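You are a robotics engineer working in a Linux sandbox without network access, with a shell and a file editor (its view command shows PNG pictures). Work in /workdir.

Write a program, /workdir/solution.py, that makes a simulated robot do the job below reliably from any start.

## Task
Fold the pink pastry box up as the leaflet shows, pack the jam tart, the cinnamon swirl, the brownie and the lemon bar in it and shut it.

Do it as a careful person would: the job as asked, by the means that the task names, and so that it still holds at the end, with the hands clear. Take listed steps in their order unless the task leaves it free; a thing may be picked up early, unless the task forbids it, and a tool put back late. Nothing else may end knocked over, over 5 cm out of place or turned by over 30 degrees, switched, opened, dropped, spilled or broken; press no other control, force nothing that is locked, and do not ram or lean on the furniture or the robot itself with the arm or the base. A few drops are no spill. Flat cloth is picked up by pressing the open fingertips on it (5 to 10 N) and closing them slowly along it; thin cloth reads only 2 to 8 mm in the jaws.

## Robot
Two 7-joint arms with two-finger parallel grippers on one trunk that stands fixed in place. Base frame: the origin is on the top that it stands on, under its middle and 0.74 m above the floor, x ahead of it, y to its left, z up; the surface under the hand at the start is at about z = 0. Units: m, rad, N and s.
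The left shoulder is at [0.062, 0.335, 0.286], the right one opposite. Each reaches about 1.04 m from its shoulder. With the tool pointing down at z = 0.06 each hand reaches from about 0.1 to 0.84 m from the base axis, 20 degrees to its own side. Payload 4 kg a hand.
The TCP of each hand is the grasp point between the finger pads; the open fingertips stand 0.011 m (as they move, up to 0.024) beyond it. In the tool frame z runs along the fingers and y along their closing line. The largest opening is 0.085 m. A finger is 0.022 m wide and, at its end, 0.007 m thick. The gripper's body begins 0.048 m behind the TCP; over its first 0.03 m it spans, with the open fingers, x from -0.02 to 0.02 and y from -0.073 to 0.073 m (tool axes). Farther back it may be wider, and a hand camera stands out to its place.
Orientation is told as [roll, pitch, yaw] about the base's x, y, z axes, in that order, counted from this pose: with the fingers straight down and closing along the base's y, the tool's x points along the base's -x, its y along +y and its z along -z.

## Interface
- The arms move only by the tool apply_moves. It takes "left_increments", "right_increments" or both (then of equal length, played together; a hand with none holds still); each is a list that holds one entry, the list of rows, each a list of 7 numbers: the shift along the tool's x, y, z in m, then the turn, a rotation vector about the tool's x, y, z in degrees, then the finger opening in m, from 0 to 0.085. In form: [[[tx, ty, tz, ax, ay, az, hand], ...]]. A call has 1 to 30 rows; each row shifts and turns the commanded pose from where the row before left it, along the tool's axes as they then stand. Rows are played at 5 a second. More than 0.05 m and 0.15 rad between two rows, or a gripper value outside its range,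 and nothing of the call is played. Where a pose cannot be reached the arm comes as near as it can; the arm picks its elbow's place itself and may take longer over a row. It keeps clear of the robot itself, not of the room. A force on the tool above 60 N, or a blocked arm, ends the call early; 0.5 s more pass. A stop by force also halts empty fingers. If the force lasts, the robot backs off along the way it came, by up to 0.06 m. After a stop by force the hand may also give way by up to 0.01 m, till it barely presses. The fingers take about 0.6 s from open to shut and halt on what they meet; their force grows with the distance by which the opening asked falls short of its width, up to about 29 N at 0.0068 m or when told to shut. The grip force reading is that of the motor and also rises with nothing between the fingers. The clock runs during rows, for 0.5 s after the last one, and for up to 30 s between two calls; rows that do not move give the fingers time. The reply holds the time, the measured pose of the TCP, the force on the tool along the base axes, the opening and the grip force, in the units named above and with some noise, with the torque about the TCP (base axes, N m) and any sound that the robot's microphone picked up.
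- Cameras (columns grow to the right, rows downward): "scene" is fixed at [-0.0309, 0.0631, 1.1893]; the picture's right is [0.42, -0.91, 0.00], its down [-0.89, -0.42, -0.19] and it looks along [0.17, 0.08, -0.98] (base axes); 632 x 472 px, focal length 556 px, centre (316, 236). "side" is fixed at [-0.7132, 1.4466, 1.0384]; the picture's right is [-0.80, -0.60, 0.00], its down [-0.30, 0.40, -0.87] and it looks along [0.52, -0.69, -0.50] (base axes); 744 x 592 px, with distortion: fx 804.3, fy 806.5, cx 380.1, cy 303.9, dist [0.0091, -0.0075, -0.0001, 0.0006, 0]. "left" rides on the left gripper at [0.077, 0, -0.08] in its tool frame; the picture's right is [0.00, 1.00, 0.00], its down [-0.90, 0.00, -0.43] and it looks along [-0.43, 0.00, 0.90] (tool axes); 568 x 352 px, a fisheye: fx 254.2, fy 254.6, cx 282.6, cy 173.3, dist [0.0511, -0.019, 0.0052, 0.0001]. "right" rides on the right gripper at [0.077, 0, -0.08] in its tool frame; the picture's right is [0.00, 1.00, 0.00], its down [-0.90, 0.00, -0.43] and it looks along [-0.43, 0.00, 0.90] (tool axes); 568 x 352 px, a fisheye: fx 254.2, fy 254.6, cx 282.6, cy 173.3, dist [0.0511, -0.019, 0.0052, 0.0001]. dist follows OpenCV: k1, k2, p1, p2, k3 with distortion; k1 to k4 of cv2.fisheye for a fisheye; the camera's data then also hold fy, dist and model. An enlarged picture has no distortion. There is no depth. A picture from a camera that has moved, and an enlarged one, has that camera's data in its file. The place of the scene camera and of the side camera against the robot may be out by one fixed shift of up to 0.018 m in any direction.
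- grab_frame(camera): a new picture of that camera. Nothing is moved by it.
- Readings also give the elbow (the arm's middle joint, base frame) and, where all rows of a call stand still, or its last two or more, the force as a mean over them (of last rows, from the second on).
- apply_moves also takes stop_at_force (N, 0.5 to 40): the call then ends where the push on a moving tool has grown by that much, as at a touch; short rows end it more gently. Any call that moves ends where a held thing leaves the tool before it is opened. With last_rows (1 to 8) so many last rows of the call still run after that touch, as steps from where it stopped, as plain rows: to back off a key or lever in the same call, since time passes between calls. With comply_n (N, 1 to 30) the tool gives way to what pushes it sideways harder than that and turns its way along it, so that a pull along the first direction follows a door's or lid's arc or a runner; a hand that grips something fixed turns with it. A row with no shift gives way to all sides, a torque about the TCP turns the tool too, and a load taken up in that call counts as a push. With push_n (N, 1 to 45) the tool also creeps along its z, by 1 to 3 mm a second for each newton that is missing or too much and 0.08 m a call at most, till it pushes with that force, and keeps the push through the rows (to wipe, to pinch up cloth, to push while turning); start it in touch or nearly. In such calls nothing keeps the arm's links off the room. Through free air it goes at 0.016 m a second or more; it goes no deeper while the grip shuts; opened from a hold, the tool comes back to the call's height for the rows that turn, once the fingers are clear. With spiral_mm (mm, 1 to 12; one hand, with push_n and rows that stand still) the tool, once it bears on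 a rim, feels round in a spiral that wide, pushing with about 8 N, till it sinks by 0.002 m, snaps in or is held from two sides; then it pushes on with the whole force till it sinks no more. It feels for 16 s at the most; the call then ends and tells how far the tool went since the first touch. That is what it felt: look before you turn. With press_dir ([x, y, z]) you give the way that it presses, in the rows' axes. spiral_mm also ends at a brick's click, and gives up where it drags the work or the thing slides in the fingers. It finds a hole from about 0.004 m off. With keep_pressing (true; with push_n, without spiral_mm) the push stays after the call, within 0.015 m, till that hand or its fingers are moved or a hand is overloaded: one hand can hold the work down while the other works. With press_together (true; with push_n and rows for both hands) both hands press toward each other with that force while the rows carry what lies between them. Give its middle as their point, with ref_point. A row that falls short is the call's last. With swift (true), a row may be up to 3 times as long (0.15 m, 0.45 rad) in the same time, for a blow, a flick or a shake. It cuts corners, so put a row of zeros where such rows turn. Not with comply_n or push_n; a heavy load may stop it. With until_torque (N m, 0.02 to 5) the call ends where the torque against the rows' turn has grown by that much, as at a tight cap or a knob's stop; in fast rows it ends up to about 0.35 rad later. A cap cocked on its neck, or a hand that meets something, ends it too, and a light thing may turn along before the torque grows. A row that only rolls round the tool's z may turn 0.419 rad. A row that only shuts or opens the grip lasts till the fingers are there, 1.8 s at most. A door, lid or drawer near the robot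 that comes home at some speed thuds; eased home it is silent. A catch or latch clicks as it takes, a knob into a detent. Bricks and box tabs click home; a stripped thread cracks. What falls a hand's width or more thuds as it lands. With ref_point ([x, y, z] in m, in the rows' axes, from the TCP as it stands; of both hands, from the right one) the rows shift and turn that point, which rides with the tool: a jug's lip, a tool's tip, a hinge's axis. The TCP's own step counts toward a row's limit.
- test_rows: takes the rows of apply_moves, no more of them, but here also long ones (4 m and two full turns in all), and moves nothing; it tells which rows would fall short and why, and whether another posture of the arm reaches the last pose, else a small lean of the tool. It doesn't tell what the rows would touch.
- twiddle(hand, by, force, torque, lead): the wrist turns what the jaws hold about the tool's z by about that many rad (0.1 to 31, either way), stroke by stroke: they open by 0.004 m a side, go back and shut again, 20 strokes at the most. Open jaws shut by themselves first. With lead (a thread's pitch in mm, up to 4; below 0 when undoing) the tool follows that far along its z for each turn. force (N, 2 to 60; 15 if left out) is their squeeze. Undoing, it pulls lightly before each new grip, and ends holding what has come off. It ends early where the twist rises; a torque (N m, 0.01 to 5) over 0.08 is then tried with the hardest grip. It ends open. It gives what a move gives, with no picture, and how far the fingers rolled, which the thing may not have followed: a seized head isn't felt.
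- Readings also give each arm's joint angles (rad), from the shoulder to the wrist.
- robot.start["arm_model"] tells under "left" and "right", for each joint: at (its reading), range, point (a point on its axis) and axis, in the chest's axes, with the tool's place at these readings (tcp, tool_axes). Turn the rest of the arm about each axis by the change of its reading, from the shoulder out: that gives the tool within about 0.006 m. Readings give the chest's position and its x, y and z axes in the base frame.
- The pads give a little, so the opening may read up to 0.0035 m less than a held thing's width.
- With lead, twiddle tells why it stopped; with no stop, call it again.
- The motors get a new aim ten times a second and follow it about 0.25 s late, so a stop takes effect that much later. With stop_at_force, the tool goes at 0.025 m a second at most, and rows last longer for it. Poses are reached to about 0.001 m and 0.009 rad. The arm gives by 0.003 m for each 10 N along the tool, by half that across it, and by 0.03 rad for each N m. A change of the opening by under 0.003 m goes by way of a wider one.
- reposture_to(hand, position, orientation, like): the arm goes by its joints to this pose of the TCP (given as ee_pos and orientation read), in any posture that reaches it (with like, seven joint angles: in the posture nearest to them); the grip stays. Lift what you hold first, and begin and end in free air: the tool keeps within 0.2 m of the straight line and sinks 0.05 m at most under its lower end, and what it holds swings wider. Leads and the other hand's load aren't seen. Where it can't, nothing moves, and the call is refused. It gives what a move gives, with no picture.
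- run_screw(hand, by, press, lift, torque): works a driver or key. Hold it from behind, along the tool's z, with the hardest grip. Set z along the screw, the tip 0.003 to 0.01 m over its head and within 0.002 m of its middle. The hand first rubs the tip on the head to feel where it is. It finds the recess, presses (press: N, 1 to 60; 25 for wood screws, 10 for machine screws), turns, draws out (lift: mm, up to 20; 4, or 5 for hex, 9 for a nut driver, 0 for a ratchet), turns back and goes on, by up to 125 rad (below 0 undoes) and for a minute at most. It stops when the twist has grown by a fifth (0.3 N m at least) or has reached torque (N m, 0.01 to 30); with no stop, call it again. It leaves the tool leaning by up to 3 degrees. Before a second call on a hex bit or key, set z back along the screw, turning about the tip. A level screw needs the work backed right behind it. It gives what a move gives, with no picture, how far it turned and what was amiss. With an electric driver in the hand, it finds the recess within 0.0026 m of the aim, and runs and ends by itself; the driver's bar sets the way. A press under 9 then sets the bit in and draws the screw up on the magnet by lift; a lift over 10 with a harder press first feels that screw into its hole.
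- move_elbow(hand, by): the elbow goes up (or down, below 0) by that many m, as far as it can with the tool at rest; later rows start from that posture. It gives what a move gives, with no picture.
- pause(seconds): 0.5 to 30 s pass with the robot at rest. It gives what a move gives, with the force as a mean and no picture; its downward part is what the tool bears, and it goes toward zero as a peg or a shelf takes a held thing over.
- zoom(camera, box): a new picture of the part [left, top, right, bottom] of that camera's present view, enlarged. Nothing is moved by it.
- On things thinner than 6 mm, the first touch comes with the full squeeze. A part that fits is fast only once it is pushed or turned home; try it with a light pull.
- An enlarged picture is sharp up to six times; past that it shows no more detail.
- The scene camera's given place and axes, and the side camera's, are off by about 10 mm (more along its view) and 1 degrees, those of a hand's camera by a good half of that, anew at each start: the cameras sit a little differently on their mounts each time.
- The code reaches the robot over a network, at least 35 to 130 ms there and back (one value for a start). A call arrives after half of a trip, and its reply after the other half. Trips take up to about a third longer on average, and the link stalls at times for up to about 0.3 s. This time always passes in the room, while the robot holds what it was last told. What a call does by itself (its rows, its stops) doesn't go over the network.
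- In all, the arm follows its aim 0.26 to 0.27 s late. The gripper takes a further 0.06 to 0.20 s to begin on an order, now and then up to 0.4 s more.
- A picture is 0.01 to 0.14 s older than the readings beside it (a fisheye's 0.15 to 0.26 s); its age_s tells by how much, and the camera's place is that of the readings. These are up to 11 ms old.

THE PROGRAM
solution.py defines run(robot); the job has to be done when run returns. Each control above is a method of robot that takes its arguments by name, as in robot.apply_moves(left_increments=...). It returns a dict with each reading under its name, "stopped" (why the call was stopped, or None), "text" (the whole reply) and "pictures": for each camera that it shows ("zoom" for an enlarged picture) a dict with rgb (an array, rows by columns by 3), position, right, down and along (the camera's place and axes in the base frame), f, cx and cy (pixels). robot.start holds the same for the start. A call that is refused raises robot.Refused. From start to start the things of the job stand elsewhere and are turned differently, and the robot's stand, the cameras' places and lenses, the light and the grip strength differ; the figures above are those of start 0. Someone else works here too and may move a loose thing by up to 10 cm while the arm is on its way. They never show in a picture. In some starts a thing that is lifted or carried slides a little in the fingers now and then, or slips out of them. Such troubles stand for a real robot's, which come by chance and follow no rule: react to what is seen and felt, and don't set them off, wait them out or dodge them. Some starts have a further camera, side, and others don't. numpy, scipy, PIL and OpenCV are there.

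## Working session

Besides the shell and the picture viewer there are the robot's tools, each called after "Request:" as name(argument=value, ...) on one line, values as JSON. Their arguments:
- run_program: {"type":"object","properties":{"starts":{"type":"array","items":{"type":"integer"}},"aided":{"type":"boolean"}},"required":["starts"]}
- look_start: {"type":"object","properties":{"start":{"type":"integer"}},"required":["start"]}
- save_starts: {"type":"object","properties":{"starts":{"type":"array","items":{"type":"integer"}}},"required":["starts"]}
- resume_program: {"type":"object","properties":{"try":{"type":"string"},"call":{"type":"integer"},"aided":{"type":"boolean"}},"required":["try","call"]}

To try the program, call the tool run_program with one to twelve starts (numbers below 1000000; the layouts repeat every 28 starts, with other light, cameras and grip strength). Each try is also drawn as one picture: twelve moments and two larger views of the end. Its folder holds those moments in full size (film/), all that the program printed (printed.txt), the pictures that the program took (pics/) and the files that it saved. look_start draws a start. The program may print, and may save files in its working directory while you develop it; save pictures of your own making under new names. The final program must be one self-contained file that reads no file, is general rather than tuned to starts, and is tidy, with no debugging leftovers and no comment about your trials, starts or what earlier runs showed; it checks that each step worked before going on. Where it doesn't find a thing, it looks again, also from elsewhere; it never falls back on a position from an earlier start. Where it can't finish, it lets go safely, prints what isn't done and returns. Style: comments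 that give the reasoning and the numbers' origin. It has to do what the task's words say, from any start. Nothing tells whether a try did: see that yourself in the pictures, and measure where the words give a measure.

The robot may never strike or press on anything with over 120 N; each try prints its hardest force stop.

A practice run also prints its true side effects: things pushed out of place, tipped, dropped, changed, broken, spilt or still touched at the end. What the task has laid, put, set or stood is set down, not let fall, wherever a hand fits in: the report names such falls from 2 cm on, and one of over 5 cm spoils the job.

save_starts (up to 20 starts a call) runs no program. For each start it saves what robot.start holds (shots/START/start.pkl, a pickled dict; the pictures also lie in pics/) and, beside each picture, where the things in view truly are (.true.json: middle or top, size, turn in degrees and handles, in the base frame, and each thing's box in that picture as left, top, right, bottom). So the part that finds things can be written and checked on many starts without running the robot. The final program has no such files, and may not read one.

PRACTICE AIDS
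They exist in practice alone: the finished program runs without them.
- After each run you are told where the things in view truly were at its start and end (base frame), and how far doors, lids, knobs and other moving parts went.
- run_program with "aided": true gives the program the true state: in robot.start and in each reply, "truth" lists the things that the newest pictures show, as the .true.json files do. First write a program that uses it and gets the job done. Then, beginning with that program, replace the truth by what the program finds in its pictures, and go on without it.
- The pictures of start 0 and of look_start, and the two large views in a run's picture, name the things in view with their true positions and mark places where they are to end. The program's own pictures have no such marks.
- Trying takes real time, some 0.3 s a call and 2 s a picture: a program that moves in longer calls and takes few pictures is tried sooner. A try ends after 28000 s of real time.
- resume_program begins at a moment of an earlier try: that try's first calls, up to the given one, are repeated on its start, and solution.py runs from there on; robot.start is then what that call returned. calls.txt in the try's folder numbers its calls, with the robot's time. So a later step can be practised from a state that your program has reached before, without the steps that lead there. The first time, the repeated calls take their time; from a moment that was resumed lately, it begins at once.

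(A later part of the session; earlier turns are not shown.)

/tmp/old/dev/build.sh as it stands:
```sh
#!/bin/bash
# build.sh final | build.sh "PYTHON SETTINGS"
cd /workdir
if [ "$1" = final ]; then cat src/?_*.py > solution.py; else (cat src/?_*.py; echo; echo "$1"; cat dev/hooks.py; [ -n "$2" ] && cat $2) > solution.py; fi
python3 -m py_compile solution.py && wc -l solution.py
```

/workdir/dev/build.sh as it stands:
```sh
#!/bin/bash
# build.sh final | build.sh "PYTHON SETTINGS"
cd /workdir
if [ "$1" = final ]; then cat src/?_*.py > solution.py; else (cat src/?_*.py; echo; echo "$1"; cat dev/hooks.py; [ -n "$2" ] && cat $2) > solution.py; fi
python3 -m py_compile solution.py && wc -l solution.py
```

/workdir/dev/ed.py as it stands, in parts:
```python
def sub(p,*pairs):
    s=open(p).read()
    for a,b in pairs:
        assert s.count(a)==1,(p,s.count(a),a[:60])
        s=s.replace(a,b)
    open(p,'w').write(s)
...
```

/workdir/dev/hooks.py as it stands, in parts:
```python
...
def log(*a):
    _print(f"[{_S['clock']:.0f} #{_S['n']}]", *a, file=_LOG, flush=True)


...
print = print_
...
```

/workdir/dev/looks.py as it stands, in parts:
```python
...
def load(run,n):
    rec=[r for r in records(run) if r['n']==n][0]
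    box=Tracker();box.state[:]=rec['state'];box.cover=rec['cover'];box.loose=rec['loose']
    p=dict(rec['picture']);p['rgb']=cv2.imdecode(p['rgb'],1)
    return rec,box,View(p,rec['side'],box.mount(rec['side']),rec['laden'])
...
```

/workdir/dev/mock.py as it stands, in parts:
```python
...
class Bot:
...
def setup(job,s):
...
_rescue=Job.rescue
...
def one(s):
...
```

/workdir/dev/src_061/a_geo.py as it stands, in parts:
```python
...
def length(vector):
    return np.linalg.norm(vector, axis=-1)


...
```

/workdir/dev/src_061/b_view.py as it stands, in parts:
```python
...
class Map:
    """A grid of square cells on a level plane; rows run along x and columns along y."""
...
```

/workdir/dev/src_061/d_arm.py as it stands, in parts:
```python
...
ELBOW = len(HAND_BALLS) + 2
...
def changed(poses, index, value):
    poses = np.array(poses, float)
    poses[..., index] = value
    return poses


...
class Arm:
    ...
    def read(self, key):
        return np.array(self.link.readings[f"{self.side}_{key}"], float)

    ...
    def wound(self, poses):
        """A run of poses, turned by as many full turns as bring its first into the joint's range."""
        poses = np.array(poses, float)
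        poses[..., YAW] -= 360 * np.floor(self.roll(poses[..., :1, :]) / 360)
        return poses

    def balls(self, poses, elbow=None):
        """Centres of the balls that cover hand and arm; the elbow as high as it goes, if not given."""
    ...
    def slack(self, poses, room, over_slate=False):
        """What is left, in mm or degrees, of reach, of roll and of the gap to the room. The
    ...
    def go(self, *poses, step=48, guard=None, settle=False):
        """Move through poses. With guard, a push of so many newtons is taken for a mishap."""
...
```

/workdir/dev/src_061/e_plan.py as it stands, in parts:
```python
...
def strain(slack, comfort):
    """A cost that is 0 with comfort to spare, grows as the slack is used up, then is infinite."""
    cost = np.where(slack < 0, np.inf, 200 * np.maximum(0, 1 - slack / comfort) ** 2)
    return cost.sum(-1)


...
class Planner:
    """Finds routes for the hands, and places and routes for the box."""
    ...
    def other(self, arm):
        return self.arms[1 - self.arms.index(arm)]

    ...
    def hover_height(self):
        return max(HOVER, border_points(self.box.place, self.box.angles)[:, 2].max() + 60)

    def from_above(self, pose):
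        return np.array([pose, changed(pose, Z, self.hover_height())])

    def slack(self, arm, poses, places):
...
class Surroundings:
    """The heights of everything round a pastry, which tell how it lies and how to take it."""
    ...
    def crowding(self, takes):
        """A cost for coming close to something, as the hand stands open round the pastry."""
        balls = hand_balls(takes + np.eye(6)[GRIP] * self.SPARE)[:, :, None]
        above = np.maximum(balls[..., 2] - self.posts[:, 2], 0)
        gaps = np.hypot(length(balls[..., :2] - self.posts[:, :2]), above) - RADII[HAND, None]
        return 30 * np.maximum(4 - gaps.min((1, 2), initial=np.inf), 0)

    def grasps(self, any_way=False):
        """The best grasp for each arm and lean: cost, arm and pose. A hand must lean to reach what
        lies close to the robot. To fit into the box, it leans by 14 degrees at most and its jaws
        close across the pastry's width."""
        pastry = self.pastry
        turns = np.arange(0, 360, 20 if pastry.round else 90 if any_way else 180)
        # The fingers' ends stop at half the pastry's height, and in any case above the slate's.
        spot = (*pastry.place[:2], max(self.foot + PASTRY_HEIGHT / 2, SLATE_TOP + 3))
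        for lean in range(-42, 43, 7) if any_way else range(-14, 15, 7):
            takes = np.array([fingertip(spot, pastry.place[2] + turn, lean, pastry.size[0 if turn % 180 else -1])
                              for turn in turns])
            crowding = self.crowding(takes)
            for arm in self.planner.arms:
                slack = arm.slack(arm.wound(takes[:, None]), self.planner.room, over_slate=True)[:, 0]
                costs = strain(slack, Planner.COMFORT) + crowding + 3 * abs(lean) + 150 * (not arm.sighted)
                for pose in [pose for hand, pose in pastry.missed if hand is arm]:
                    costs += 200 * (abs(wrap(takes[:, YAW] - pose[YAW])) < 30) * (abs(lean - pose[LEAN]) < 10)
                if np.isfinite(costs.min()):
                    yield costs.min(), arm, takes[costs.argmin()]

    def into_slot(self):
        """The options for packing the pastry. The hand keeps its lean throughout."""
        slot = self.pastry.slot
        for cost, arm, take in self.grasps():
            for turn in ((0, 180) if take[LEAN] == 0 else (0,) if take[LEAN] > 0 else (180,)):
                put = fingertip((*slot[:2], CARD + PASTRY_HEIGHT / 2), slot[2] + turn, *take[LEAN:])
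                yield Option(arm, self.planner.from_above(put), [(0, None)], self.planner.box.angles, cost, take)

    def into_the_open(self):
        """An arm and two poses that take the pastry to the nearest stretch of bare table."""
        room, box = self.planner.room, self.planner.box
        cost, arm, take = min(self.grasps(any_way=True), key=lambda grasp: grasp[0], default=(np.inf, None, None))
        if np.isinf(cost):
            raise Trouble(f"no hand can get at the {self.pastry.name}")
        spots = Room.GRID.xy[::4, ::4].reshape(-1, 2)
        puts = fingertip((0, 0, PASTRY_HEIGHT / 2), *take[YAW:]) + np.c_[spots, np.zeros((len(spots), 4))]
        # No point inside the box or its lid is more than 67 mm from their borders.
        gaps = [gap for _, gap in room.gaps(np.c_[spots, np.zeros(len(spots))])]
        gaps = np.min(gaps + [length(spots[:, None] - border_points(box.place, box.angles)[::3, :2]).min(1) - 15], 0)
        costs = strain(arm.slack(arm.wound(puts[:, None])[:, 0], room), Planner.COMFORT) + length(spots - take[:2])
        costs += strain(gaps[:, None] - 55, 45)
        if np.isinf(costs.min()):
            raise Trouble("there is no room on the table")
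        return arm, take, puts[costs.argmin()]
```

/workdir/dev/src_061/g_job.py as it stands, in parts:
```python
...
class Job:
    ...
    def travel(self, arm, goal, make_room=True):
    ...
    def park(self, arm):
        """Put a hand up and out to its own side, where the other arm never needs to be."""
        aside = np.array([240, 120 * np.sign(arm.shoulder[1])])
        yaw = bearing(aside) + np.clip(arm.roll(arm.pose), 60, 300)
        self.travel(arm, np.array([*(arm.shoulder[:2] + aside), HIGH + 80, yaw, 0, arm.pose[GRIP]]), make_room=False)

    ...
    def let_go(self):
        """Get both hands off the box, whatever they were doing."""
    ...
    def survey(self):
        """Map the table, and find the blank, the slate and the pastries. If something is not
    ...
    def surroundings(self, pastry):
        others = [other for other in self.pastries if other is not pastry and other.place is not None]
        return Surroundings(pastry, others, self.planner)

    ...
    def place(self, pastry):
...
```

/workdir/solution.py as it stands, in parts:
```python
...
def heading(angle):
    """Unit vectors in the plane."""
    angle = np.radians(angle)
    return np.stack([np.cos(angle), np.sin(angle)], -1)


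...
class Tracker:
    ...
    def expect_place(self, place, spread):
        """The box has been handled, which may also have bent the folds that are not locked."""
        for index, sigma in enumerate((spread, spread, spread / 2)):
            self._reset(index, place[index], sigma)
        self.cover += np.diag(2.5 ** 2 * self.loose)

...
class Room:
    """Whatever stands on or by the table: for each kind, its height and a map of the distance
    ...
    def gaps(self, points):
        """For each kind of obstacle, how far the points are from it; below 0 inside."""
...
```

View /workdir/runs/062_start206/film.png

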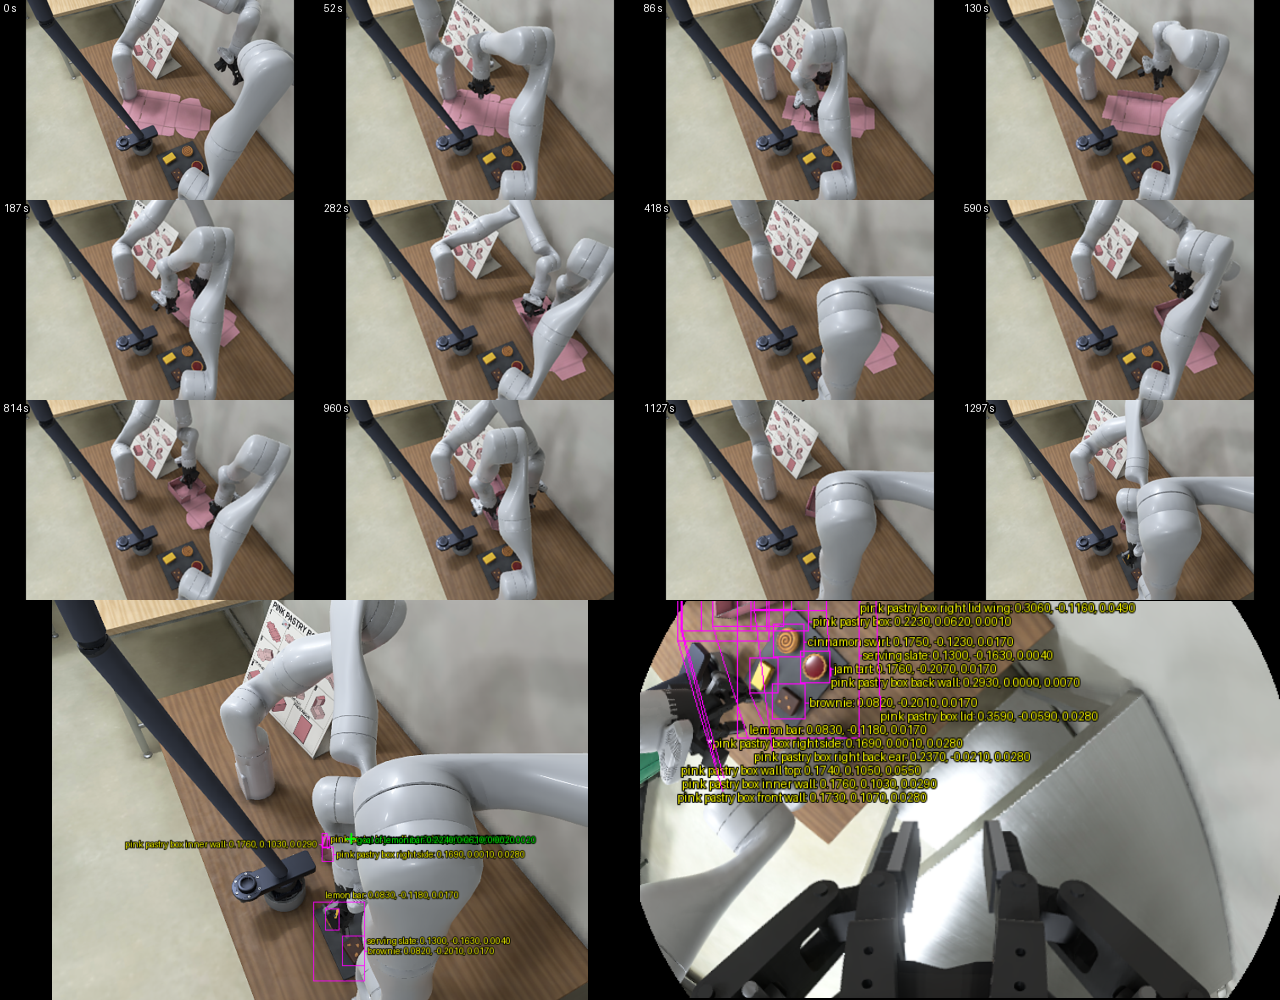

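```bash
cd /workdir; sed -n 150,260p dev/hooks.py; cat dev/mock_extra.py; cat dev/kin.py
```

```text
    return f"choose {tag} {o.arm.side[0]} {o.poses[1][3:5]} hold {None if h is None else h[1][[0, 1, 3, 4]]} {route[0]} -> {route[-1] if len(route) > 1 else 'stay'}"


_wrap_log(Planner, "choose", _opt)
_wrap_log(Planner, "leg", lambda s, a, r: f" leg {r[0].side[0]} {r[1][[0, 1, 3]]} {len(r[2])}/{len(a[0])}")
_wrap_log(Job, "survey", lambda s, a, r: f"survey {s.box.place} slate {s.room.slate} {[p.place for p in s.pastries]}")
_survey = Job.survey


RESUME = globals().get("RESUME")   # (run folder, call, first step)


def survey(self):
    _S["job"] = self
    if RESUME:
        d = _pk.load(open(f"/workdir/runs/{RESUME[0]}/room.pkl", "rb"))
        self.room.obstacles, self.room.slate = d["obstacles"], d["slate"]
        self.room.set_clutter(d["obstacles"]["clutter"][0] < 0)
        _pk.dump(d, open("room.pkl", "wb"))
        for p, q in zip(self.pastries, d["pastries"]):
            p.place, p.seen = q, q is not None
        with open(f"/workdir/runs/{RESUME[0]}/records.pkl", "rb") as f, contextlib.suppress(EOFError):
            while True:
                r = _pk.load(f)
                if r["n"] > RESUME[1]:
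                    break
                self.box.state[:], self.box.cover, rec = r["state"], r["cover"], r
        t = rec["truth"]
        if t:
            for n, x in zip(NAMES, t[1]):
                TRUTH.setdefault("pink pastry box " + _TN.get(n, n), {"now": x})
            t = true_state() or t
            self.box.expect_place(t[0], 1)
            self.box.expect_angles({n: x for n, x in zip(NAMES[1:], t[1][1:]) if abs(x) > 2}, 2)
            if t[1][INDEX["inner wall"]] > 85:
                self.box.expect_angles(RollFront().result, 0.7)
        _S["skip"] = True
        _S["n"] = RESUME[1]
        return
    _survey(self)
    _pk.dump(dict(obstacles={k: (v[0].astype("f4"), v[1]) for k, v in self.room.obstacles.items()}, slate=self.room.slate, box=self.box.place,
                  pastries=[p.place for p in self.pastries], truth=dict(TRUTH), poses=[a.pose for a in self.arms]), open("room.pkl", "wb"))
    if STOP_AFTER == "survey":
        raise GiveUp


Job.survey = survey
_locate = Pastry.locate


def locate(self, *a, **k):
    r = _locate(self, *a, **k)
    t = TRUTH.get(self.name)
    if t:
        tp = np.array([t["centre"][0] * 1000, t["centre"][1] * 1000, t["yaw"]])
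        e = None if self.place is None else np.append((self.place - tp)[:2], 0 if self.round else wrap(2 * (self.place - tp)[2]) / 2)
        log("  locate", self.name, r, "err", e, "true", tp, t["centre"][2], t["tilt"])
    else:
        log("  locate", self.name, r, self.place)
    return r


Pastry.locate = locate
_attempt = Job.attempt


def attempt(self, what, *a):
    if _S.get("skip") and RESUME[2] not in what:
        return
    _S["skip"] = False
    log("==", what, f"real {_tm.time() - _T0:.0f}")
    _attempt(self, what, *a)
    if STOP_AFTER and STOP_AFTER in what:
        raise GiveUp


Job.attempt = attempt
print = print_


def run(robot):
    _take(robot.start)
    try:
        job = Job(robot)
        job.run()
    except Exception:
        log(_tb.format_exc())
        return
    log("END", f"real {_tm.time() - _T0:.0f}")
    t = true_state()
    if t:
        log(angs(t[1]), {p.name: (local(np.array(TRUTH[p.name]["centre"]) * 1000, t[0]).round().tolist(), TRUTH[p.name]["tilt"]) for p in job.pastries})
_leg=Planner.leg
def leg(self,route):
    r=_leg(self,route);S['grip']=r[1];S['legs']=S.get('legs',0)+1;return r
Planner.leg=leg
_go=Arm.go
def go(self,*poses,**k):
    if sys._getframe(1).f_code.co_name=='carry' and len(poses)>0 and S.get('grip') is not None:
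        job=S['job'];g=S['grip'];P=np.array([self.pose]+self.line(poses,k.get('step',48)))
        t=np.arange(0,len(P)-0.99,0.2);P=np.stack([np.interp(t,range(len(P)),c) for c in P.T],-1)
        yaw=P[:,YAW]-g[YAW];pl=np.c_[P[:,:2]-turned(g[:2],yaw),yaw]
        pts=placed(border_points((0,0,0),job.box.angles)[CUT|(OWNER==0)],pl[:,None])
        G={kind:gap.min(1) for kind,gap in job.room.gaps(pts) if kind in('slate','clutter')}
        for kind,v in G.items():
            if v.min()<12 and v.min()<v[0]-1: S['warn'].append(f'{S["tag"]}: card-{kind} {v.min():.0f}')
    return _go(self,*poses,**k)
Arm.go=go
# exec: joint points of the real arms from readings
import pickle, numpy as np
from scipy.spatial.transform import Rotation as _R
_M = pickle.load(open('/workdir/shots/1/start.pkl','rb'))['arm_model']
def joint_points(side, q, chest=(0,0,285.8)):
    m = _M[side]
    pts = 1000*np.array(m['point'] + [m['tcp']]); axes = np.array(m['axis'], float); tool = np.array(m['tool_axes'], float)
    for i in range(7):
        r = _R.from_rotvec(axes[i]/np.linalg.norm(axes[i])*(q[i]-m['at'][i]))
        pts[i+1:] = pts[i] + r.apply(pts[i+1:]-pts[i]); axes[i+1:] = r.apply(axes[i+1:]) if i < 6 else axes[i+1:]; tool = r.apply(tool)
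    return pts + chest, axes, tool
def readings(run):
    out = {}
    with open(f'/workdir/runs/{run}/joints.pkl','rb') as f:
        try:
            while True:
                n, r = pickle.load(f); out[n] = r
        except EOFError: pass
    return out
```

```bash
cd /workdir; grep -h -E "out of reach|TEST" runs/0[456]*/log.txt | sed -E 's/^\[[^]]*\] +//' | cut -c1-230 | sed -E 's/[0-9]+(\.[0-9]+)?/N/g' | sort | uniq -c | sort -rn | head -20; ls -d runs/*start10 runs/*start38 runs/*start66
```

```text
     64 TXT right hand out of reach, approached as far as the arm can: row N
     51 TXT left hand out of reach, approached as far as the arm can: row N
      9 TXT left hand out of reach, approached as far as the arm can: row N (row N: the arm would meet the other arm; short by N m and N rad)
      4 TXT left hand out of reach, approached as far as the arm can: row N (row N: joint N at its end (N is at the shoulder); short by N m and N rad)
      3 TEST left hand would fall short: row N (row N: the arm would meet the other arm; short by N m and N rad; another posture of the arm reaches the last pose)
      2 TXT right hand out of reach, approached as far as the arm can: row N (row N: the arm would meet the robot's body; short by N m and N rad)
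      2 TXT right hand out of reach, approached as far as the arm can: row N (row N: joint N at its end (N is at the shoulder); short by N m and N rad)
      1 left hand out of reach, approached as far as the arm can: row N
      1 TXT right hand out of reach, approached as far as the arm can: row N (row N: the arm would meet the other arm; short by N m and N rad)
      1 TXT left hand out of reach, approached as far as the arm can: row N (row N: the arm would meet the robot's body; short by N m and N rad)
      1 TEST right hand would fall short: row N, N, N, N, N, N, N, N, N, N, N, N, N, N, N, N, N, N, N (row N: joint N at its end (N is at the shoulder); short by N m and N rad; another posture of the arm reaches 
      1 TEST right hand would fall short: row N, N, N (row N: the arm would meet the other arm; short by N m and N rad; another posture of the arm reaches the last pose)
      1 TEST right hand would fall short: row N (row N: the arm would meet the robot's body; short by N m and N rad; another posture of the arm reaches the last pose)
      1 TEST right hand would fall short: row N (row N: the arm would meet the other arm; short by N m and N rad; another posture of the arm reaches the last pose)
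      1 TEST left hand would fall short: row N, N (row N: the arm would meet the other arm; short by N m and N rad; another posture of the arm reaches the last pose)
runs/049_start38
runs/053_start38
runs/054_start38ls: cannot access 'runs/*start10': No such file or directory
ls: cannot access 'runs/*start66': No such file or directory
```

```bash
cd /workdir; cat > dev/x_reach.py <<'EOF'


# development only: which of the planned grasps does the robot reach?
def _run(self):
    self.survey()
    for pastry in self.pastries[:2]:
        around = self.surroundings(pastry)
        for cost, arm, take in sorted(around.grasps(), key=lambda g: g[0])[:6]:
            log("GRASP", pastry.name, round(float(cost)), arm.side, take, "slack", arm.slack(arm.wound([take]), self.room, over_slate=True)[0],
                "hover slack", arm.slack(arm.wound([changed(take, Z, 150)]), self.room, over_slate=True)[0])
            try:
                for a in self.arms:
                    self.park(a)
                self.travel(arm, changed(take, Z, 150))
                log("   hover ok", np.degrees(arm.read("joint angles")))
                arm.go(changed(take, Z, take[Z] + 25), settle=True)
                log("   low ok", np.degrees(arm.read("joint angles")))
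            except Trouble as t:
                log("   FAIL", t, arm.pose, np.degrees(arm.read("joint angles")), "elbow", 1000 * arm.read("elbow"), "model", arm.balls(arm.pose)[ELBOW], "other", self.planner.other(arm).pose)
            self.let_go()


Job.run = _run
EOF
dev/build.sh "TRIES=6" dev/x_reach.py
```

```text
2408 solution.py
```

Request:
run_program(starts=[206], aided=true)

```text
start 206: the program ran to its end; ended at 60 s after 24 calls; force stops 0; side effects: none; picture: runs/063_start206/film.png
truly, at the start (base frame, m): pink pastry box middle [0.136, 0.159, 0.001], turned -127.0 degrees; jam tart middle [0.176, -0.207, 0.017], turned 88.0 degrees; pink pastry box inside top [0.137, 0.159, 0.002], turned -127.0 degrees; cinnamon swirl middle [0.175, -0.123, 0.017], turned 128.0 degrees; brownie middle [0.082, -0.201, 0.017], turned 96.0 degrees; lemon bar middle [0.083, -0.118, 0.017], turned 8.0 degrees; pink pastry box lid flap middle [0.352, -0.004, 0.001], turned to 0.0 degrees (shut 90.0, open 0.0); pink pastry box left lid wing middle [0.345, 0.125, 0.001], turned to 0.0 degrees (shut 90.0, open 0.0); pink pastry box lid middle [0.283, 0.048, 0.001], turned to 0.0 degrees (shut 90.0, open 0.0); pink pastry box right lid wing middle [0.227, -0.032, 0.001], turned to 0.0 degrees (shut 90.0, open 0.0); pink pastry box left back ear middle [0.275, 0.189, 0.001], turned to 0.0 degrees (shut 90.0, open 0.0); pink pastry box back wall middle [0.211, 0.103, 0.001], turned to -0.0 degrees (shut 90.0, open 0.0); pink pastry box right back ear middle [0.146, 0.017, 0.001], turned to 0.0 degrees (shut 90.0, open 0.0); pink pastry box left side middle [0.201, 0.246, 0.001], turned to -0.0 degrees (shut 90.0, open 0.0)
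truly, at the end (base frame, m): pink pastry box middle [0.136, 0.159, 0.001], turned -127.0 degrees; jam tart middle [0.176, -0.207, 0.017], turned 88.0 degrees; pink pastry box inside top [0.137, 0.159, 0.002], turned -127.0 degrees; cinnamon swirl middle [0.175, -0.123, 0.017], turned 128.0 degrees; brownie middle [0.082, -0.201, 0.017], turned 96.0 degrees; lemon bar middle [0.083, -0.118, 0.017], turned 8.0 degrees; serving slate middle [0.13, -0.163, 0.004], turned 88.0 degrees; pink pastry box right lid wing middle [0.227, -0.032, 0.001], turned to 0.0 degrees (shut 90.0, open 0.0); pink pastry box right back ear middle [0.146, 0.017, 0.001], turned to 0.0 degrees (shut 90.0, open 0.0); pink pastry box right side middle [0.071, 0.073, 0.001], turned to -0.0 degrees (shut 90.0, open 0.0); pink pastry box lid middle [0.283, 0.048, 0.001], turned to 0.0 degrees (shut 90.0, open 0.0); pink pastry box back wall middle [0.211, 0.103, 0.001], turned to -0.0 degrees (shut 90.0, open 0.0); pink pastry box lid flap middle [0.352, -0.004, 0.001], turned to 0.0 degrees (shut 90.0, open 0.0); pink pastry box right front ear middle [-0.004, 0.13, 0.001], turned to -0.0 degrees (shut 90.0, open 0.0); pink pastry box left lid wing middle [0.345, 0.125, 0.001], turned to 0.0 degrees (shut 90.0, open 0.0); pink pastry box front wall middle [0.061, 0.216, 0.001], turned to -0.0 degrees (shut 90.0, open 0.0)
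truly, parts that move: pink pastry box lid flap turns from 90 (shut) to 0 (open) degrees: 0 at the start, 0 to 0 on the way, 0 at the end; pink pastry box left lid wing turns from 90 (shut) to 0 (open) degrees: 0 at the start, 0 to 0 on the way, 0 at the end; pink pastry box lid turns from 90 (shut) to 0 (open) degrees: 0 at the start, 0 to 0 on the way, 0 at the end; pink pastry box right lid wing turns from 90 (shut) to 0 (open) degrees: 0 at the start, 0 to 0 on the way, 0 at the end; pink pastry box left back ear turns from 90 (shut) to 0 (open) degrees: 0 at the start, 0 to 0 on the way, 0 at the end; pink pastry box back wall turns from 90 (shut) to 0 (open) degrees: -0 at the start, -0 to -0 on the way, -0 at the end; pink pastry box right back ear turns from 90 (shut) to 0 (open) degrees: 0 at the start, 0 to 0 on the way, 0 at the end; pink pastry box left side turns from 90 (shut) to 0 (open) degrees: -0 at the start, -0 to -0 on the way, -0 at the end
```

```bash
cd /workdir; cut -c1-260 runs/063_start206/log.txt; dev/build.sh final
```

```text
[29 #16]   look-search rlrrll err [0.5 0.3 0.2]  | 
[29 #16]   locate brownie True err [ 2. -5.  0.] true [  82. -201.   96.] 0.017 0
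[29 #16]   locate lemon bar False err None true [  83. -118.    8.] 0.017 0
[29 #16]   locate cinnamon swirl True err [ 3. -1.  0.] true [ 175. -123.  128.] 0.017 0
[29 #16]   locate jam tart True err [ 2. -3.  0.] true [ 176. -207.   88.] 0.017 0
[29 #16] survey [ 135.9  158.4 -126.8] slate [ 129.  -163.    88.5] [array([  84., -206.,   96.]), None, array([ 178., -124.,    0.]), array([ 178., -210.,    0.])] (11.7s)
[29 #16] GRASP brownie 184 left [  83.4 -200.7   38.5   96.   -14.    40. ] slack [212.4 160.7   5.5] hover slack [232.2 160.7 -10.5]
[58 #22]    TXT left hand out of reach, approached as far as the arm can: row 4 (row 4: the arm would meet the other arm; short by 0.011 m and 0.052 rad)
[58 #22]    FAIL the left arm fell short [  89.8 -193.7  152.4   96.3  -11.2   40. ] [ 54.4  42.9 -54.7  95.4  47.1  53.8 -41.4] elbow [230.8 105.8 595.4] model [ 71.9 116.4 645.7] other [ 302.4 -455.9  459.9  273.5   -0.1    0. ]
[60 #24]    TXT left hand out of reach, approached as far as the arm can: row 1 (row 1: the arm would meet the other arm; short by 0.022 m and 0.0 rad)
[60 #24] Traceback (most recent call last):
  File "solution.py", line 2378, in run
    job.run()
    ~~~~~~~^^
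  File "solution.py", line 2392, in _run
    around = self.surroundings(pastry)
  File "solution.py", line 2015, in surroundings
    return Surroundings(pastry, others, self.planner)
  File "solution.py", line 1260, in __init__
    grid, box = Map(pastry.place[:2] - 100, pastry.place[:2] + 100, 2.5), planner.box
                    ~~~~~~~~~~~~^^^^
TypeError: 'NoneType' object is not subscriptable

2142 solution.py
```

```bash
cd /workdir; cat > /tmp/e.py <<'EOF'
exec(open('dev/ed.py').read())
sub('src/e_plan.py',
('''    def from_above(self, pose):
        return np.array([pose, changed(pose, Z, self.hover_height())])
''','''    def from_above(self, poses):
        """For each pose, a run of two: itself and the pose from which the hand comes down on it."""
        return np.stack([poses, changed(poses, Z, self.hover_height())], -2)
'''),
('''            crowding = self.crowding(takes)
''','''            crowding, runs = self.crowding(takes), self.planner.from_above(takes)
'''),
('''                slack = arm.slack(arm.wound(takes[:, None]), self.planner.room, over_slate=True)[:, 0]
''','''                slack = arm.slack(arm.wound(runs), self.planner.room, over_slate=True).min(1)
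'''),
('''    def into_slot(self):
''','''    def awkward(self):
        """Whether to move it into the open first: it lies tilted, or the grasps that would fit the
        box are much worse than others, as they are when they have failed."""
        fitting, best = (min((grasp[0] for grasp in self.grasps(any_way)), default=np.inf) for any_way in (False, True))
        return not self.flat or fitting >= best + 150

    def into_slot(self):
'''))
sub('src/g_job.py',
('''            around = self.surroundings(pastry)
            if not (around.flat and list(around.grasps())):
''','''            if self.surroundings(pastry).awkward():
'''))
EOF
python3 /tmp/e.py; dev/build.sh final; awk 'length>120' solution.py
cat > dev/grasp_map.py <<'EOF'
# for every layout: cost of the best fitting and best free grasp, as laid out and when moved by up to 10 cm
import sys; sys.argv=['x']; __name__='m'
exec(open('dev/mock.py').read())
rng=np.random.default_rng(0)
for s in range(28):
    r=Bot();r.start=pickle.load(open(f'shots/{s}/start.pkl','rb'));job=Job(r);setup(job,s)
    job.box.expect_place(np.array([900.,0,-90]),1)
    line=[];none=[]
    for k,p in enumerate(job.pastries):
        def costs():
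            a=Surroundings(p,job.pastries[k+1:],job.planner)
            return [min((g[0] for g in a.grasps(w)),default=np.inf) for w in(False,True)]
        f,b=costs();line.append(f'{f:.0f}/{b:.0f}')
        home=p.place.copy()
        for _ in range(8):
            p.place=home+np.append(rng.uniform(50,100)*heading(rng.uniform(0,360)),0)
            if min(g for kind,g in job.room.gaps(np.append(p.place[:2],5)) if kind in Room.ROBOT)>30 and np.isinf(costs()[1]): none.append((p.name[:3],*p.place[:2].round().astype(int).tolist()))
        p.place=home
    print(s,line,none,flush=True)
EOF
python3 dev/grasp_map.py
```

```text
2148 solution.py
0 ['0/0', '0/0', '0/0', '0/0'] []
1 ['0/0', '0/0', '42/42', '5/5'] []
2 ['0/0', '0/0', '0/0', '21/21'] []
3 ['0/0', '39/39', '0/0', '0/0'] []
4 ['0/0', '21/21', '21/21', '0/0'] []
5 ['23/23', '29/29', '80/63', '22/22'] []
6 ['33/33', '0/0', '0/0', '6/6'] []
7 ['0/0', '5/5', '0/0', '0/0'] []
8 ['0/0', '0/0', '0/0', '1/1'] []
9 ['0/0', '0/0', '0/0', '0/0'] []
10 ['inf/94', '56/0', '0/0', '0/0'] []
11 ['0/0', '0/0', '0/0', '3/3'] []
12 ['4/1', '0/0', '21/21', '42/42'] []
13 ['67/50', '23/20', '0/0', '18/18'] []
14 ['81/0', '0/0', '0/0', '0/0'] []
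15 ['2/0', '0/0', '0/0', '31/31'] []
16 ['0/0', '0/0', '23/23', '43/43'] []
17 ['0/0', '23/23', '1/1', '0/0'] []
18 ['0/0', '117/26', '0/0', '0/0'] []
19 ['0/0', '0/0', '22/22', '0/0'] []
20 ['0/0', '0/0', '0/0', '0/0'] []
21 ['3/3', '0/0', '50/50', '66/63'] []
22 ['0/0', '15/0', '0/0', '0/0'] []
23 ['0/0', '0/0', '0/0', '0/0'] []
24 ['3/3', '115/53', '56/56', '7/7'] []
25 ['42/42', '0/0', '0/0', '34/34'] []
26 ['0/0', '0/0', '17/17', '15/15'] []
27 ['123/9', 'inf/22', '0/0', '39/39'] [('bro', 43, -248), ('bro', 32, -251)]
```

```bash
cd /workdir; OMP_NUM_THREADS=1 python3 dev/mock.py 10 18 > /tmp/a.txt 2>&1 & cd /workdir; OMP_NUM_THREADS=1 python3 dev/mock.py 27 14 24 > /tmp/b.txt 2>&1; wait; cat /tmp/a.txt /tmp/b.txt | cut -c1-250; dev/build.sh "TRIES=6"
```

```text
--- 10    rescue brownie [  82. -201.   96.] (array([  89., -200.,   36.,  186.,   21.,   50.]), array([ -33., -179.,   28.,  186.,   21.,   50.]))
The box is folded, packed and shut.
    {'rows': 3184, 'calls': 370, 'pics': 108, 'moves': 12} 61s []
--- 18 The box is folded, packed and shut.
    {'rows': 2813, 'calls': 329, 'pics': 98, 'moves': 8} 93s []
--- 27    rescue lemon bar [  15. -111.    2.] (array([  15., -113.,   37.,   92.,    7.,   54.]), array([140.,  98.,  29.,  92.,   7.,  54.]))
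The box is folded, packed and shut.
    {'rows': 2827, 'calls': 336, 'pics': 99, 'moves': 8} 69s []
--- 14 The box is folded, packed and shut.
    {'rows': 2553, 'calls': 303, 'pics': 92, 'moves': 5} 43s []
--- 24 The box is folded, packed and shut.
    {'rows': 3035, 'calls': 338, 'pics': 100, 'moves': 9} 104s []
2391 solution.py
```

```bash
cd /workdir; cat > /tmp/e.py <<'EOF'
exec(open('dev/ed.py').read())
sub('src/e_plan.py',
('''        """An arm and two poses that take the pastry to the nearest stretch of bare table."""
''','''        """An arm and two poses that take the pastry to the nearest stretch of bare table. That must
        be half a hand's width ahead of the shoulders, which reach to x = 134, or it is awkward again."""
'''),
('''        spots = Room.GRID.xy[::4, ::4].reshape(-1, 2)
''','''        spots = Map((170, -800), (800, 800), 20).xy.reshape(-1, 2)
'''),
('''        costs = strain(arm.slack(arm.wound(puts[:, None])[:, 0], room), Planner.COMFORT) + length(spots - take[:2])
        costs += strain(gaps[:, None] - 55, 45)
''','''        costs = strain(arm.slack(arm.wound(self.planner.from_above(puts)), room).min(1), Planner.COMFORT)
        costs += strain(gaps[:, None] - 55, 45) + length(spots - take[:2])
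'''))
EOF
python3 /tmp/e.py; dev/build.sh "TRIES=6"
cat > dev/mock_rescue.py <<'EOF'
import sys; starts=[int(a) for a in sys.argv[1:]]; sys.argv=['x']; __name__='m'
exec(open('dev/mock.py').read())
Surroundings.awkward=lambda s:True
_ito=Surroundings.into_the_open
def rescue(self,p):
    arm,take,put=self.surroundings(p).into_the_open();_rescue(self,p)
    a=self.surroundings(p);print(f' {p.name[:3]}{take[:2]}>{put[:2]}',[round(float(min((g[0] for g in a.grasps(w)),default=1e3))) for w in(False,True)],end='')
Job.rescue=rescue
for s in starts: one(s)
EOF
OMP_NUM_THREADS=1 python3 dev/mock_rescue.py 10 27 9 23 11 > /tmp/a.txt 2>&1 & cd /workdir; OMP_NUM_THREADS=1 python3 dev/mock_rescue.py 26 1 2 14 20 > /tmp/b.txt 2>&1; wait; cat /tmp/a.txt /tmp/b.txt | cut -c1-330
```

```text
2392 solution.py
--- 10  bro[  89. -200.]>[ 337. -179.] [0, 0] lem[  83. -118.]>[310. -40.] [0, 0] cin[ 175. -123.]>[ 330. -180.] [0, 0] jam[ 176. -207.]>[310. -40.] [0, 0]The box is folded, packed and shut.
    {'rows': 3596, 'calls': 412, 'pics': 115, 'moves': 11} 57s []
--- 27  bro[   6. -193.]>[ 230. -260.] [0, 0] lem[  15. -113.]>[170.  98.] [0, 0] cin[ 106. -125.]>[ 230. -280.] [4, 4] jam[ 101. -207.]>[412. 101.] [0, 0]The box is folded, packed and shut.
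    {'rows': 3143, 'calls': 379, 'pics': 108, 'moves': 8} 64s []
--- 9    shove left [201.  -7.  26. 167.   0.   0.] 60.0 [99. -9.] [108.  73.] -17.043737033710343
 bro[ 127. -137.]>[190.  60.] [0, 0] lem[136. -55.]>[ 350. -240.] [7, 7] cin[227. -68.]>[210.  40.] [0, 0] jam[ 219. -152.]>[ 350. -240.] [8, 8]The box is folded, packed and shut.
    {'rows': 3622, 'calls': 412, 'pics': 113, 'moves': 9} 98s ['left front ear: card-clutter 0', 'left front ear: card-slate 5', 'left side: card-slate 11', 'right front ear: card-clutter 10']
--- 23  bro[ 193. -182.]>[ 310. -260.] [11, 11] lem[ 132. -126.]>[230.  80.] [0, 0] cin[197. -61.]>[ 310. -260.] [11, 11] jam[ 260. -117.]>[230.  80.] [0, 0]The box is folded, packed and shut.
    {'rows': 3363, 'calls': 390, 'pics': 110, 'moves': 8} 71s []
--- 11  bro[ 224. -185.]>[190. -40.] [0, 0] lem[ 299. -149.]>[270.  80.] [0, 0] cin[ 336. -234.]>[190. -40.] [0, 0] jam[ 261. -271.]>[270.  80.] [0, 0]The box is folded, packed and shut.
    {'rows': 3415, 'calls': 389, 'pics': 110, 'moves': 8} 46s []
--- 26  bro[ 231. -193.]>[170. -60.] [0, 0] lem[ 309. -166.]>[ 450. -140.] [0, 0] cin[ 336. -254.]>[170. -60.] [0, 0] jam[ 258. -283.]>[ 450. -160.] [0, 0]The box is folded, packed and shut.
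    {'rows': 3695, 'calls': 414, 'pics': 113, 'moves': 10} 56s []
--- 1  bro[ 248. -656.]>[ 390. -660.] [0, 0] lem[ 166. -646.]>[ 410. -520.] [0, 0] cin[ 180. -560.]>[ 310. -425.] [28, 28] jam[ 264. -563.]>[ 410. -560.] [0, 0]The box is folded, packed and shut.
    {'rows': 3436, 'calls': 388, 'pics': 110, 'moves': 9} 76s []
--- 2  bro[ 256. -602.]>[ 410. -600.] [0, 0] lem[ 266. -684.]>[ 410. -740.] [0, 0] cin[ 174. -692.]>[ 390. -600.] [0, 0] jam[ 161. -611.]>[ 329. -462.] [17, 17]The box is folded, packed and shut.
    {'rows': 3458, 'calls': 402, 'pics': 114, 'moves': 10} 101s []
--- 14  bro[ 141. -199.]>[ 350. -240.] [7, 7] lem[ 155. -117.]>[530.  80.] [9, 0] cin[ 245. -135.]>[ 350. -240.] [8, 8] jam[ 233. -218.]>[ 230. -340.] [42, 42]The box is folded, packed and shut.
    {'rows': 3136, 'calls': 368, 'pics': 104, 'moves': 5} 46s []
--- 20  bro[ 187. -175.]>[ 310. -240.] [0, 0] lem[ 122. -124.]>[ 430. -220.] [0, 0] cin[181. -54.]>[ 290. -260.] [4, 4] jam[ 248. -104.]>[ 410. -220.] [0, 0]The box is folded, packed and shut.
    {'rows': 3121, 'calls': 372, 'pics': 106, 'moves': 6} 51s []
```

Request:
run_program(starts=[206,234,251,240,241,242,245,246,248,249,250], aided=true)

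```text
start 206: the program ran to its end; ended at 1363 s after 610 calls; force stops 0; side effects: none; picture: runs/064_start206/film.png
truly, at the start (base frame, m): pink pastry box middle [0.136, 0.159, 0.001], turned -127.0 degrees; jam tart middle [0.176, -0.207, 0.017], turned 88.0 degrees; pink pastry box inside top [0.137, 0.159, 0.002], turned -127.0 degrees; cinnamon swirl middle [0.175, -0.123, 0.017], turned 128.0 degrees; brownie middle [0.082, -0.201, 0.017], turned 96.0 degrees; lemon bar middle [0.083, -0.118, 0.017], turned 8.0 degrees; pink pastry box lid flap middle [0.352, -0.004, 0.001], turned to 0.0 degrees (shut 90.0, open 0.0); pink pastry box left lid wing middle [0.345, 0.125, 0.001], turned to 0.0 degrees (shut 90.0, open 0.0); pink pastry box lid middle [0.283, 0.048, 0.001], turned to 0.0 degrees (shut 90.0, open 0.0); pink pastry box right lid wing middle [0.227, -0.032, 0.001], turned to 0.0 degrees (shut 90.0, open 0.0); pink pastry box left back ear middle [0.275, 0.189, 0.001], turned to 0.0 degrees (shut 90.0, open 0.0); pink pastry box back wall middle [0.211, 0.103, 0.001], turned to -0.0 degrees (shut 90.0, open 0.0); pink pastry box right back ear middle [0.146, 0.017, 0.001], turned to 0.0 degrees (shut 90.0, open 0.0); pink pastry box left side middle [0.201, 0.246, 0.001], turned to -0.0 degrees (shut 90.0, open 0.0)
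truly, at the end (base frame, m): pink pastry box middle [0.365, 0.021, 0.001], turned -174.0 degrees; jam tart middle [0.332, -0.012, 0.011], turned 17.0 degrees; pink pastry box inside top [0.365, 0.02, 0.002], turned -174.0 degrees; cinnamon swirl middle [0.391, -0.012, 0.011], turned -126.0 degrees; brownie middle [0.404, 0.036, 0.011], turned -9.0 degrees; lemon bar middle [0.347, 0.034, 0.011], turned 172.0 degrees; pink pastry box wall top middle [0.358, 0.086, 0.055], turned to 89.4 degrees (shut 90.0, open 0.0); pink pastry box front wall middle [0.358, 0.088, 0.028], turned to 89.5 degrees (shut 90.0, open 0.0); pink pastry box lid flap middle [0.359, 0.08, 0.031], turned to 87.1 degrees (shut 90.0, open 0.0); pink pastry box inner wall middle [0.359, 0.083, 0.028], turned to 89.9 degrees (shut 90.0, open 0.0); pink pastry box right front ear middle [0.307, 0.081, 0.028], turned to 89.6 degrees (shut 90.0, open 0.0); pink pastry box lid middle [0.365, 0.016, 0.054], turned to 92.7 degrees (shut 90.0, open 0.0); pink pastry box right lid wing middle [0.288, 0.011, 0.034], turned to 88.7 degrees (shut 90.0, open 0.0); pink pastry box right side middle [0.284, 0.013, 0.028], turned to 89.6 degrees (shut 90.0, open 0.0); pink pastry box right back ear middle [0.319, -0.049, 0.028], turned to 89.5 degrees (shut 90.0, open 0.0); pink pastry box left lid wing middle [0.443, 0.027, 0.034], turned to 89.3 degrees (shut 90.0, open 0.0)
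truly, parts that move: pink pastry box lid flap turns from 90 (shut) to 0 (open) degrees: 0 at the start, -1.7 to 118 on the way, 87.1 at the end; pink pastry box left lid wing turns from 90 (shut) to 0 (open) degrees: 0 at the start, 0 to 151.2 on the way, 89.3 at the end; pink pastry box lid turns from 90 (shut) to 0 (open) degrees: 0 at the start, -0.6 to 92.7 on the way, 92.7 at the end; pink pastry box right lid wing turns from 90 (shut) to 0 (open) degrees: 0 at the start, 0 to 150.5 on the way, 88.7 at the end; pink pastry box left back ear turns from 90 (shut) to 0 (open) degrees: 0 at the start, -13.3 to 151.4 on the way, 89.5 at the end; pink pastry box back wall turns from 90 (shut) to 0 (open) degrees: -0 at the start, -0.4 to 90.5 on the way, 87.8 at the end; pink pastry box right back ear turns from 90 (shut) to 0 (open) degrees: 0 at the start, -11.3 to 150.5 on the way, 89.5 at the end; pink pastry box left side turns from 90 (shut) to 0 (open) degrees: -0 at the start, -0 to 144.3 on the way, 89.9 at the end

start 234: the program ran to its end; ended at 1330 s after 612 calls; force stops 0; side effects: none; picture: runs/064_start234/film.png
truly, at the start (base frame, m): pink pastry box middle [0.136, 0.159, 0.001], turned -127.0 degrees; jam tart middle [0.176, -0.207, 0.017], turned 88.0 degrees; pink pastry box inside top [0.137, 0.159, 0.002], turned -127.0 degrees; cinnamon swirl middle [0.175, -0.123, 0.017], turned 128.0 degrees; brownie middle [0.082, -0.201, 0.017], turned 96.0 degrees; lemon bar middle [0.083, -0.118, 0.017], turned 8.0 degrees; pink pastry box lid flap middle [0.352, -0.004, 0.001], turned to 0.0 degrees (shut 90.0, open 0.0); pink pastry box left lid wing middle [0.345, 0.125, 0.001], turned to 0.0 degrees (shut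 90.0, open 0.0); pink pastry box lid middle [0.283, 0.048, 0.001], turned to 0.0 degrees (shut 90.0, open 0.0); pink pastry box left back ear middle [0.275, 0.189, 0.001], turned to 0.0 degrees (shut 90.0, open 0.0); pink pastry box right lid wing middle [0.227, -0.032, 0.001], turned to 0.0 degrees (shut 90.0, open 0.0); pink pastry box back wall middle [0.211, 0.103, 0.001], turned to -0.0 degrees (shut 90.0, open 0.0); pink pastry box right back ear middle [0.146, 0.017, 0.001], turned to 0.0 degrees (shut 90.0, open 0.0); pink pastry box left side middle [0.201, 0.246, 0.001], turned to -0.0 degrees (shut 90.0, open 0.0)
truly, at the end (base frame, m): pink pastry box middle [0.406, 0.083, 0.001], turned -174.0 degrees; jam tart middle [0.377, 0.052, 0.011], turned 177.0 degrees; pink pastry box inside top [0.406, 0.082, 0.002], turned -174.0 degrees; cinnamon swirl middle [0.435, 0.056, 0.011], turned -127.0 degrees; brownie middle [0.449, 0.101, 0.011], turned 169.0 degrees; lemon bar middle [0.393, 0.1, 0.011], turned -9.0 degrees; pink pastry box wall top middle [0.4, 0.148, 0.055], turned to 89.6 degrees (shut 90.0, open 0.0); pink pastry box lid flap middle [0.4, 0.142, 0.031], turned to 87.4 degrees (shut 90.0, open 0.0); pink pastry box front wall middle [0.399, 0.15, 0.028], turned to 89.5 degrees (shut 90.0, open 0.0); pink pastry box inner wall middle [0.4, 0.145, 0.028], turned to 89.6 degrees (shut 90.0, open 0.0); pink pastry box right front ear middle [0.348, 0.143, 0.028], turned to 89.6 degrees (shut 90.0, open 0.0); pink pastry box lid middle [0.407, 0.078, 0.055], turned to 92.5 degrees (shut 90.0, open 0.0); pink pastry box right lid wing middle [0.329, 0.074, 0.034], turned to 90.9 degrees (shut 90.0, open 0.0); pink pastry box left lid wing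 middle [0.484, 0.089, 0.034], turned to 88.2 degrees (shut 90.0, open 0.0); pink pastry box right side middle [0.325, 0.076, 0.028], turned to 89.7 degrees (shut 90.0, open 0.0); pink pastry box left side middle [0.487, 0.091, 0.028], turned to 90.1 degrees (shut 90.0, open 0.0)
truly, parts that move: pink pastry box lid flap turns from 90 (shut) to 0 (open) degrees: 0 at the start, -2 to 118.8 on the way, 87.4 at the end; pink pastry box left lid wing turns from 90 (shut) to 0 (open) degrees: 0 at the start, 0 to 149.6 on the way, 88.2 at the end; pink pastry box lid turns from 90 (shut) to 0 (open) degrees: 0 at the start, -0.7 to 92.5 on the way, 92.5 at the end; pink pastry box left back ear turns from 90 (shut) to 0 (open) degrees: 0 at the start, -13.8 to 154.3 on the way, 89.6 at the end; pink pastry box right lid wing turns from 90 (shut) to 0 (open) degrees: 0 at the start, 0 to 154.8 on the way, 90.9 at the end; pink pastry box back wall turns from 90 (shut) to 0 (open) degrees: -0 at the start, -0.2 to 90.5 on the way, 87.8 at the end; pink pastry box right back ear turns from 90 (shut) to 0 (open) degrees: 0 at the start, -11.2 to 151.5 on the way, 89.5 at the end; pink pastry box left side turns from 90 (shut) to 0 (open) degrees: -0 at the start, -0 to 144.6 on the way, 90.1 at the end

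start 251: the program ran to its end; ended at 1472 s after 637 calls; force stops 0; side effects: none; picture: runs/064_start251/film.png
truly, at the start (base frame, m): pink pastry box middle [0.17, 0.166, 0.001], turned -131.0 degrees; jam tart middle [0.098, -0.208, 0.017], turned 82.0 degrees; pink pastry box inside top [0.171, 0.165, 0.002], turned -131.0 degrees; cinnamon swirl middle [0.106, -0.125, 0.017], turned 122.0 degrees; brownie middle [0.006, -0.193, 0.017], turned 90.0 degrees; lemon bar middle [0.015, -0.111, 0.017], turned 2.0 degrees; pink pastry box lid flap middle [0.375, -0.012, 0.001], turned to 0.0 degrees (shut 90.0, open 0.0); pink pastry box lid middle [0.31, 0.045, 0.001], turned to 0.0 degrees (shut 90.0, open 0.0); pink pastry box left lid wing middle [0.377, 0.117, 0.001], turned to 0.0 degrees (shut 90.0, open 0.0); pink pastry box right lid wing middle [0.248, -0.032, 0.001], turned to 0.0 degrees (shut 90.0, open 0.0); pink pastry box back wall middle [0.241, 0.104, 0.001], turned to -0.0 degrees (shut 90.0, open 0.0); pink pastry box left back ear middle [0.311, 0.186, 0.001], turned to 0.0 degrees (shut 90.0, open 0.0); pink pastry box right back ear middle [0.17, 0.023, 0.001], turned to 0.0 degrees (shut 90.0, open 0.0); pink pastry box left side middle [0.241, 0.247, 0.001], turned to -0.0 degrees (shut 90.0, open 0.0); pink pastry box right side middle [0.099, 0.084, 0.001], turned to -0.0 degrees (shut 90.0, open 0.0); serving slate middle [0.057, -0.16, 0.004], turned 82.0 degrees
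truly, at the end (base frame, m): pink pastry box middle [0.411, -0.021, 0.001], turned 177.0 degrees; jam tart middle [0.376, -0.05, 0.011], turned 103.0 degrees; pink pastry box inside top [0.411, -0.022, 0.002], turned 177.0 degrees; cinnamon swirl middle [0.435, -0.059, 0.011], turned -143.0 degrees; brownie middle [0.456, -0.009, 0.011], turned 161.0 degrees; lemon bar middle [0.399, -0.006, 0.011], turned -17.0 degrees; pink pastry box wall top middle [0.414, 0.044, 0.055], turned to 90.3 degrees (shut 90.0, open 0.0); pink pastry box lid flap middle [0.414, 0.038, 0.031], turned to 87.0 degrees (shut 90.0, open 0.0); pink pastry box front wall middle [0.414, 0.046, 0.028], turned to 89.5 degrees (shut 90.0, open 0.0); pink pastry box inner wall middle [0.414, 0.041, 0.028], turned to 88.9 degrees (shut 90.0, open 0.0); pink pastry box left front ear middle [0.466, 0.042, 0.028], turned to 89.6 degrees (shut 90.0, open 0.0); pink pastry box right front ear middle [0.362, 0.046, 0.028], turned to 89.6 degrees (shut 90.0, open 0.0); pink pastry box lid middle [0.411, -0.027, 0.054], turned to 92.9 degrees (shut 90.0, open 0.0); pink pastry box left lid wing middle [0.489, -0.027, 0.034], turned to 89.1 degrees (shut 90.0, open 0.0); pink pastry box right lid wing middle [0.334, -0.02, 0.034], turned to 89.4 degrees (shut 90.0, open 0.0); pink pastry box left side middle [0.492, -0.025, 0.028], turned to 89.9 degrees (shut 90.0, open 0.0)
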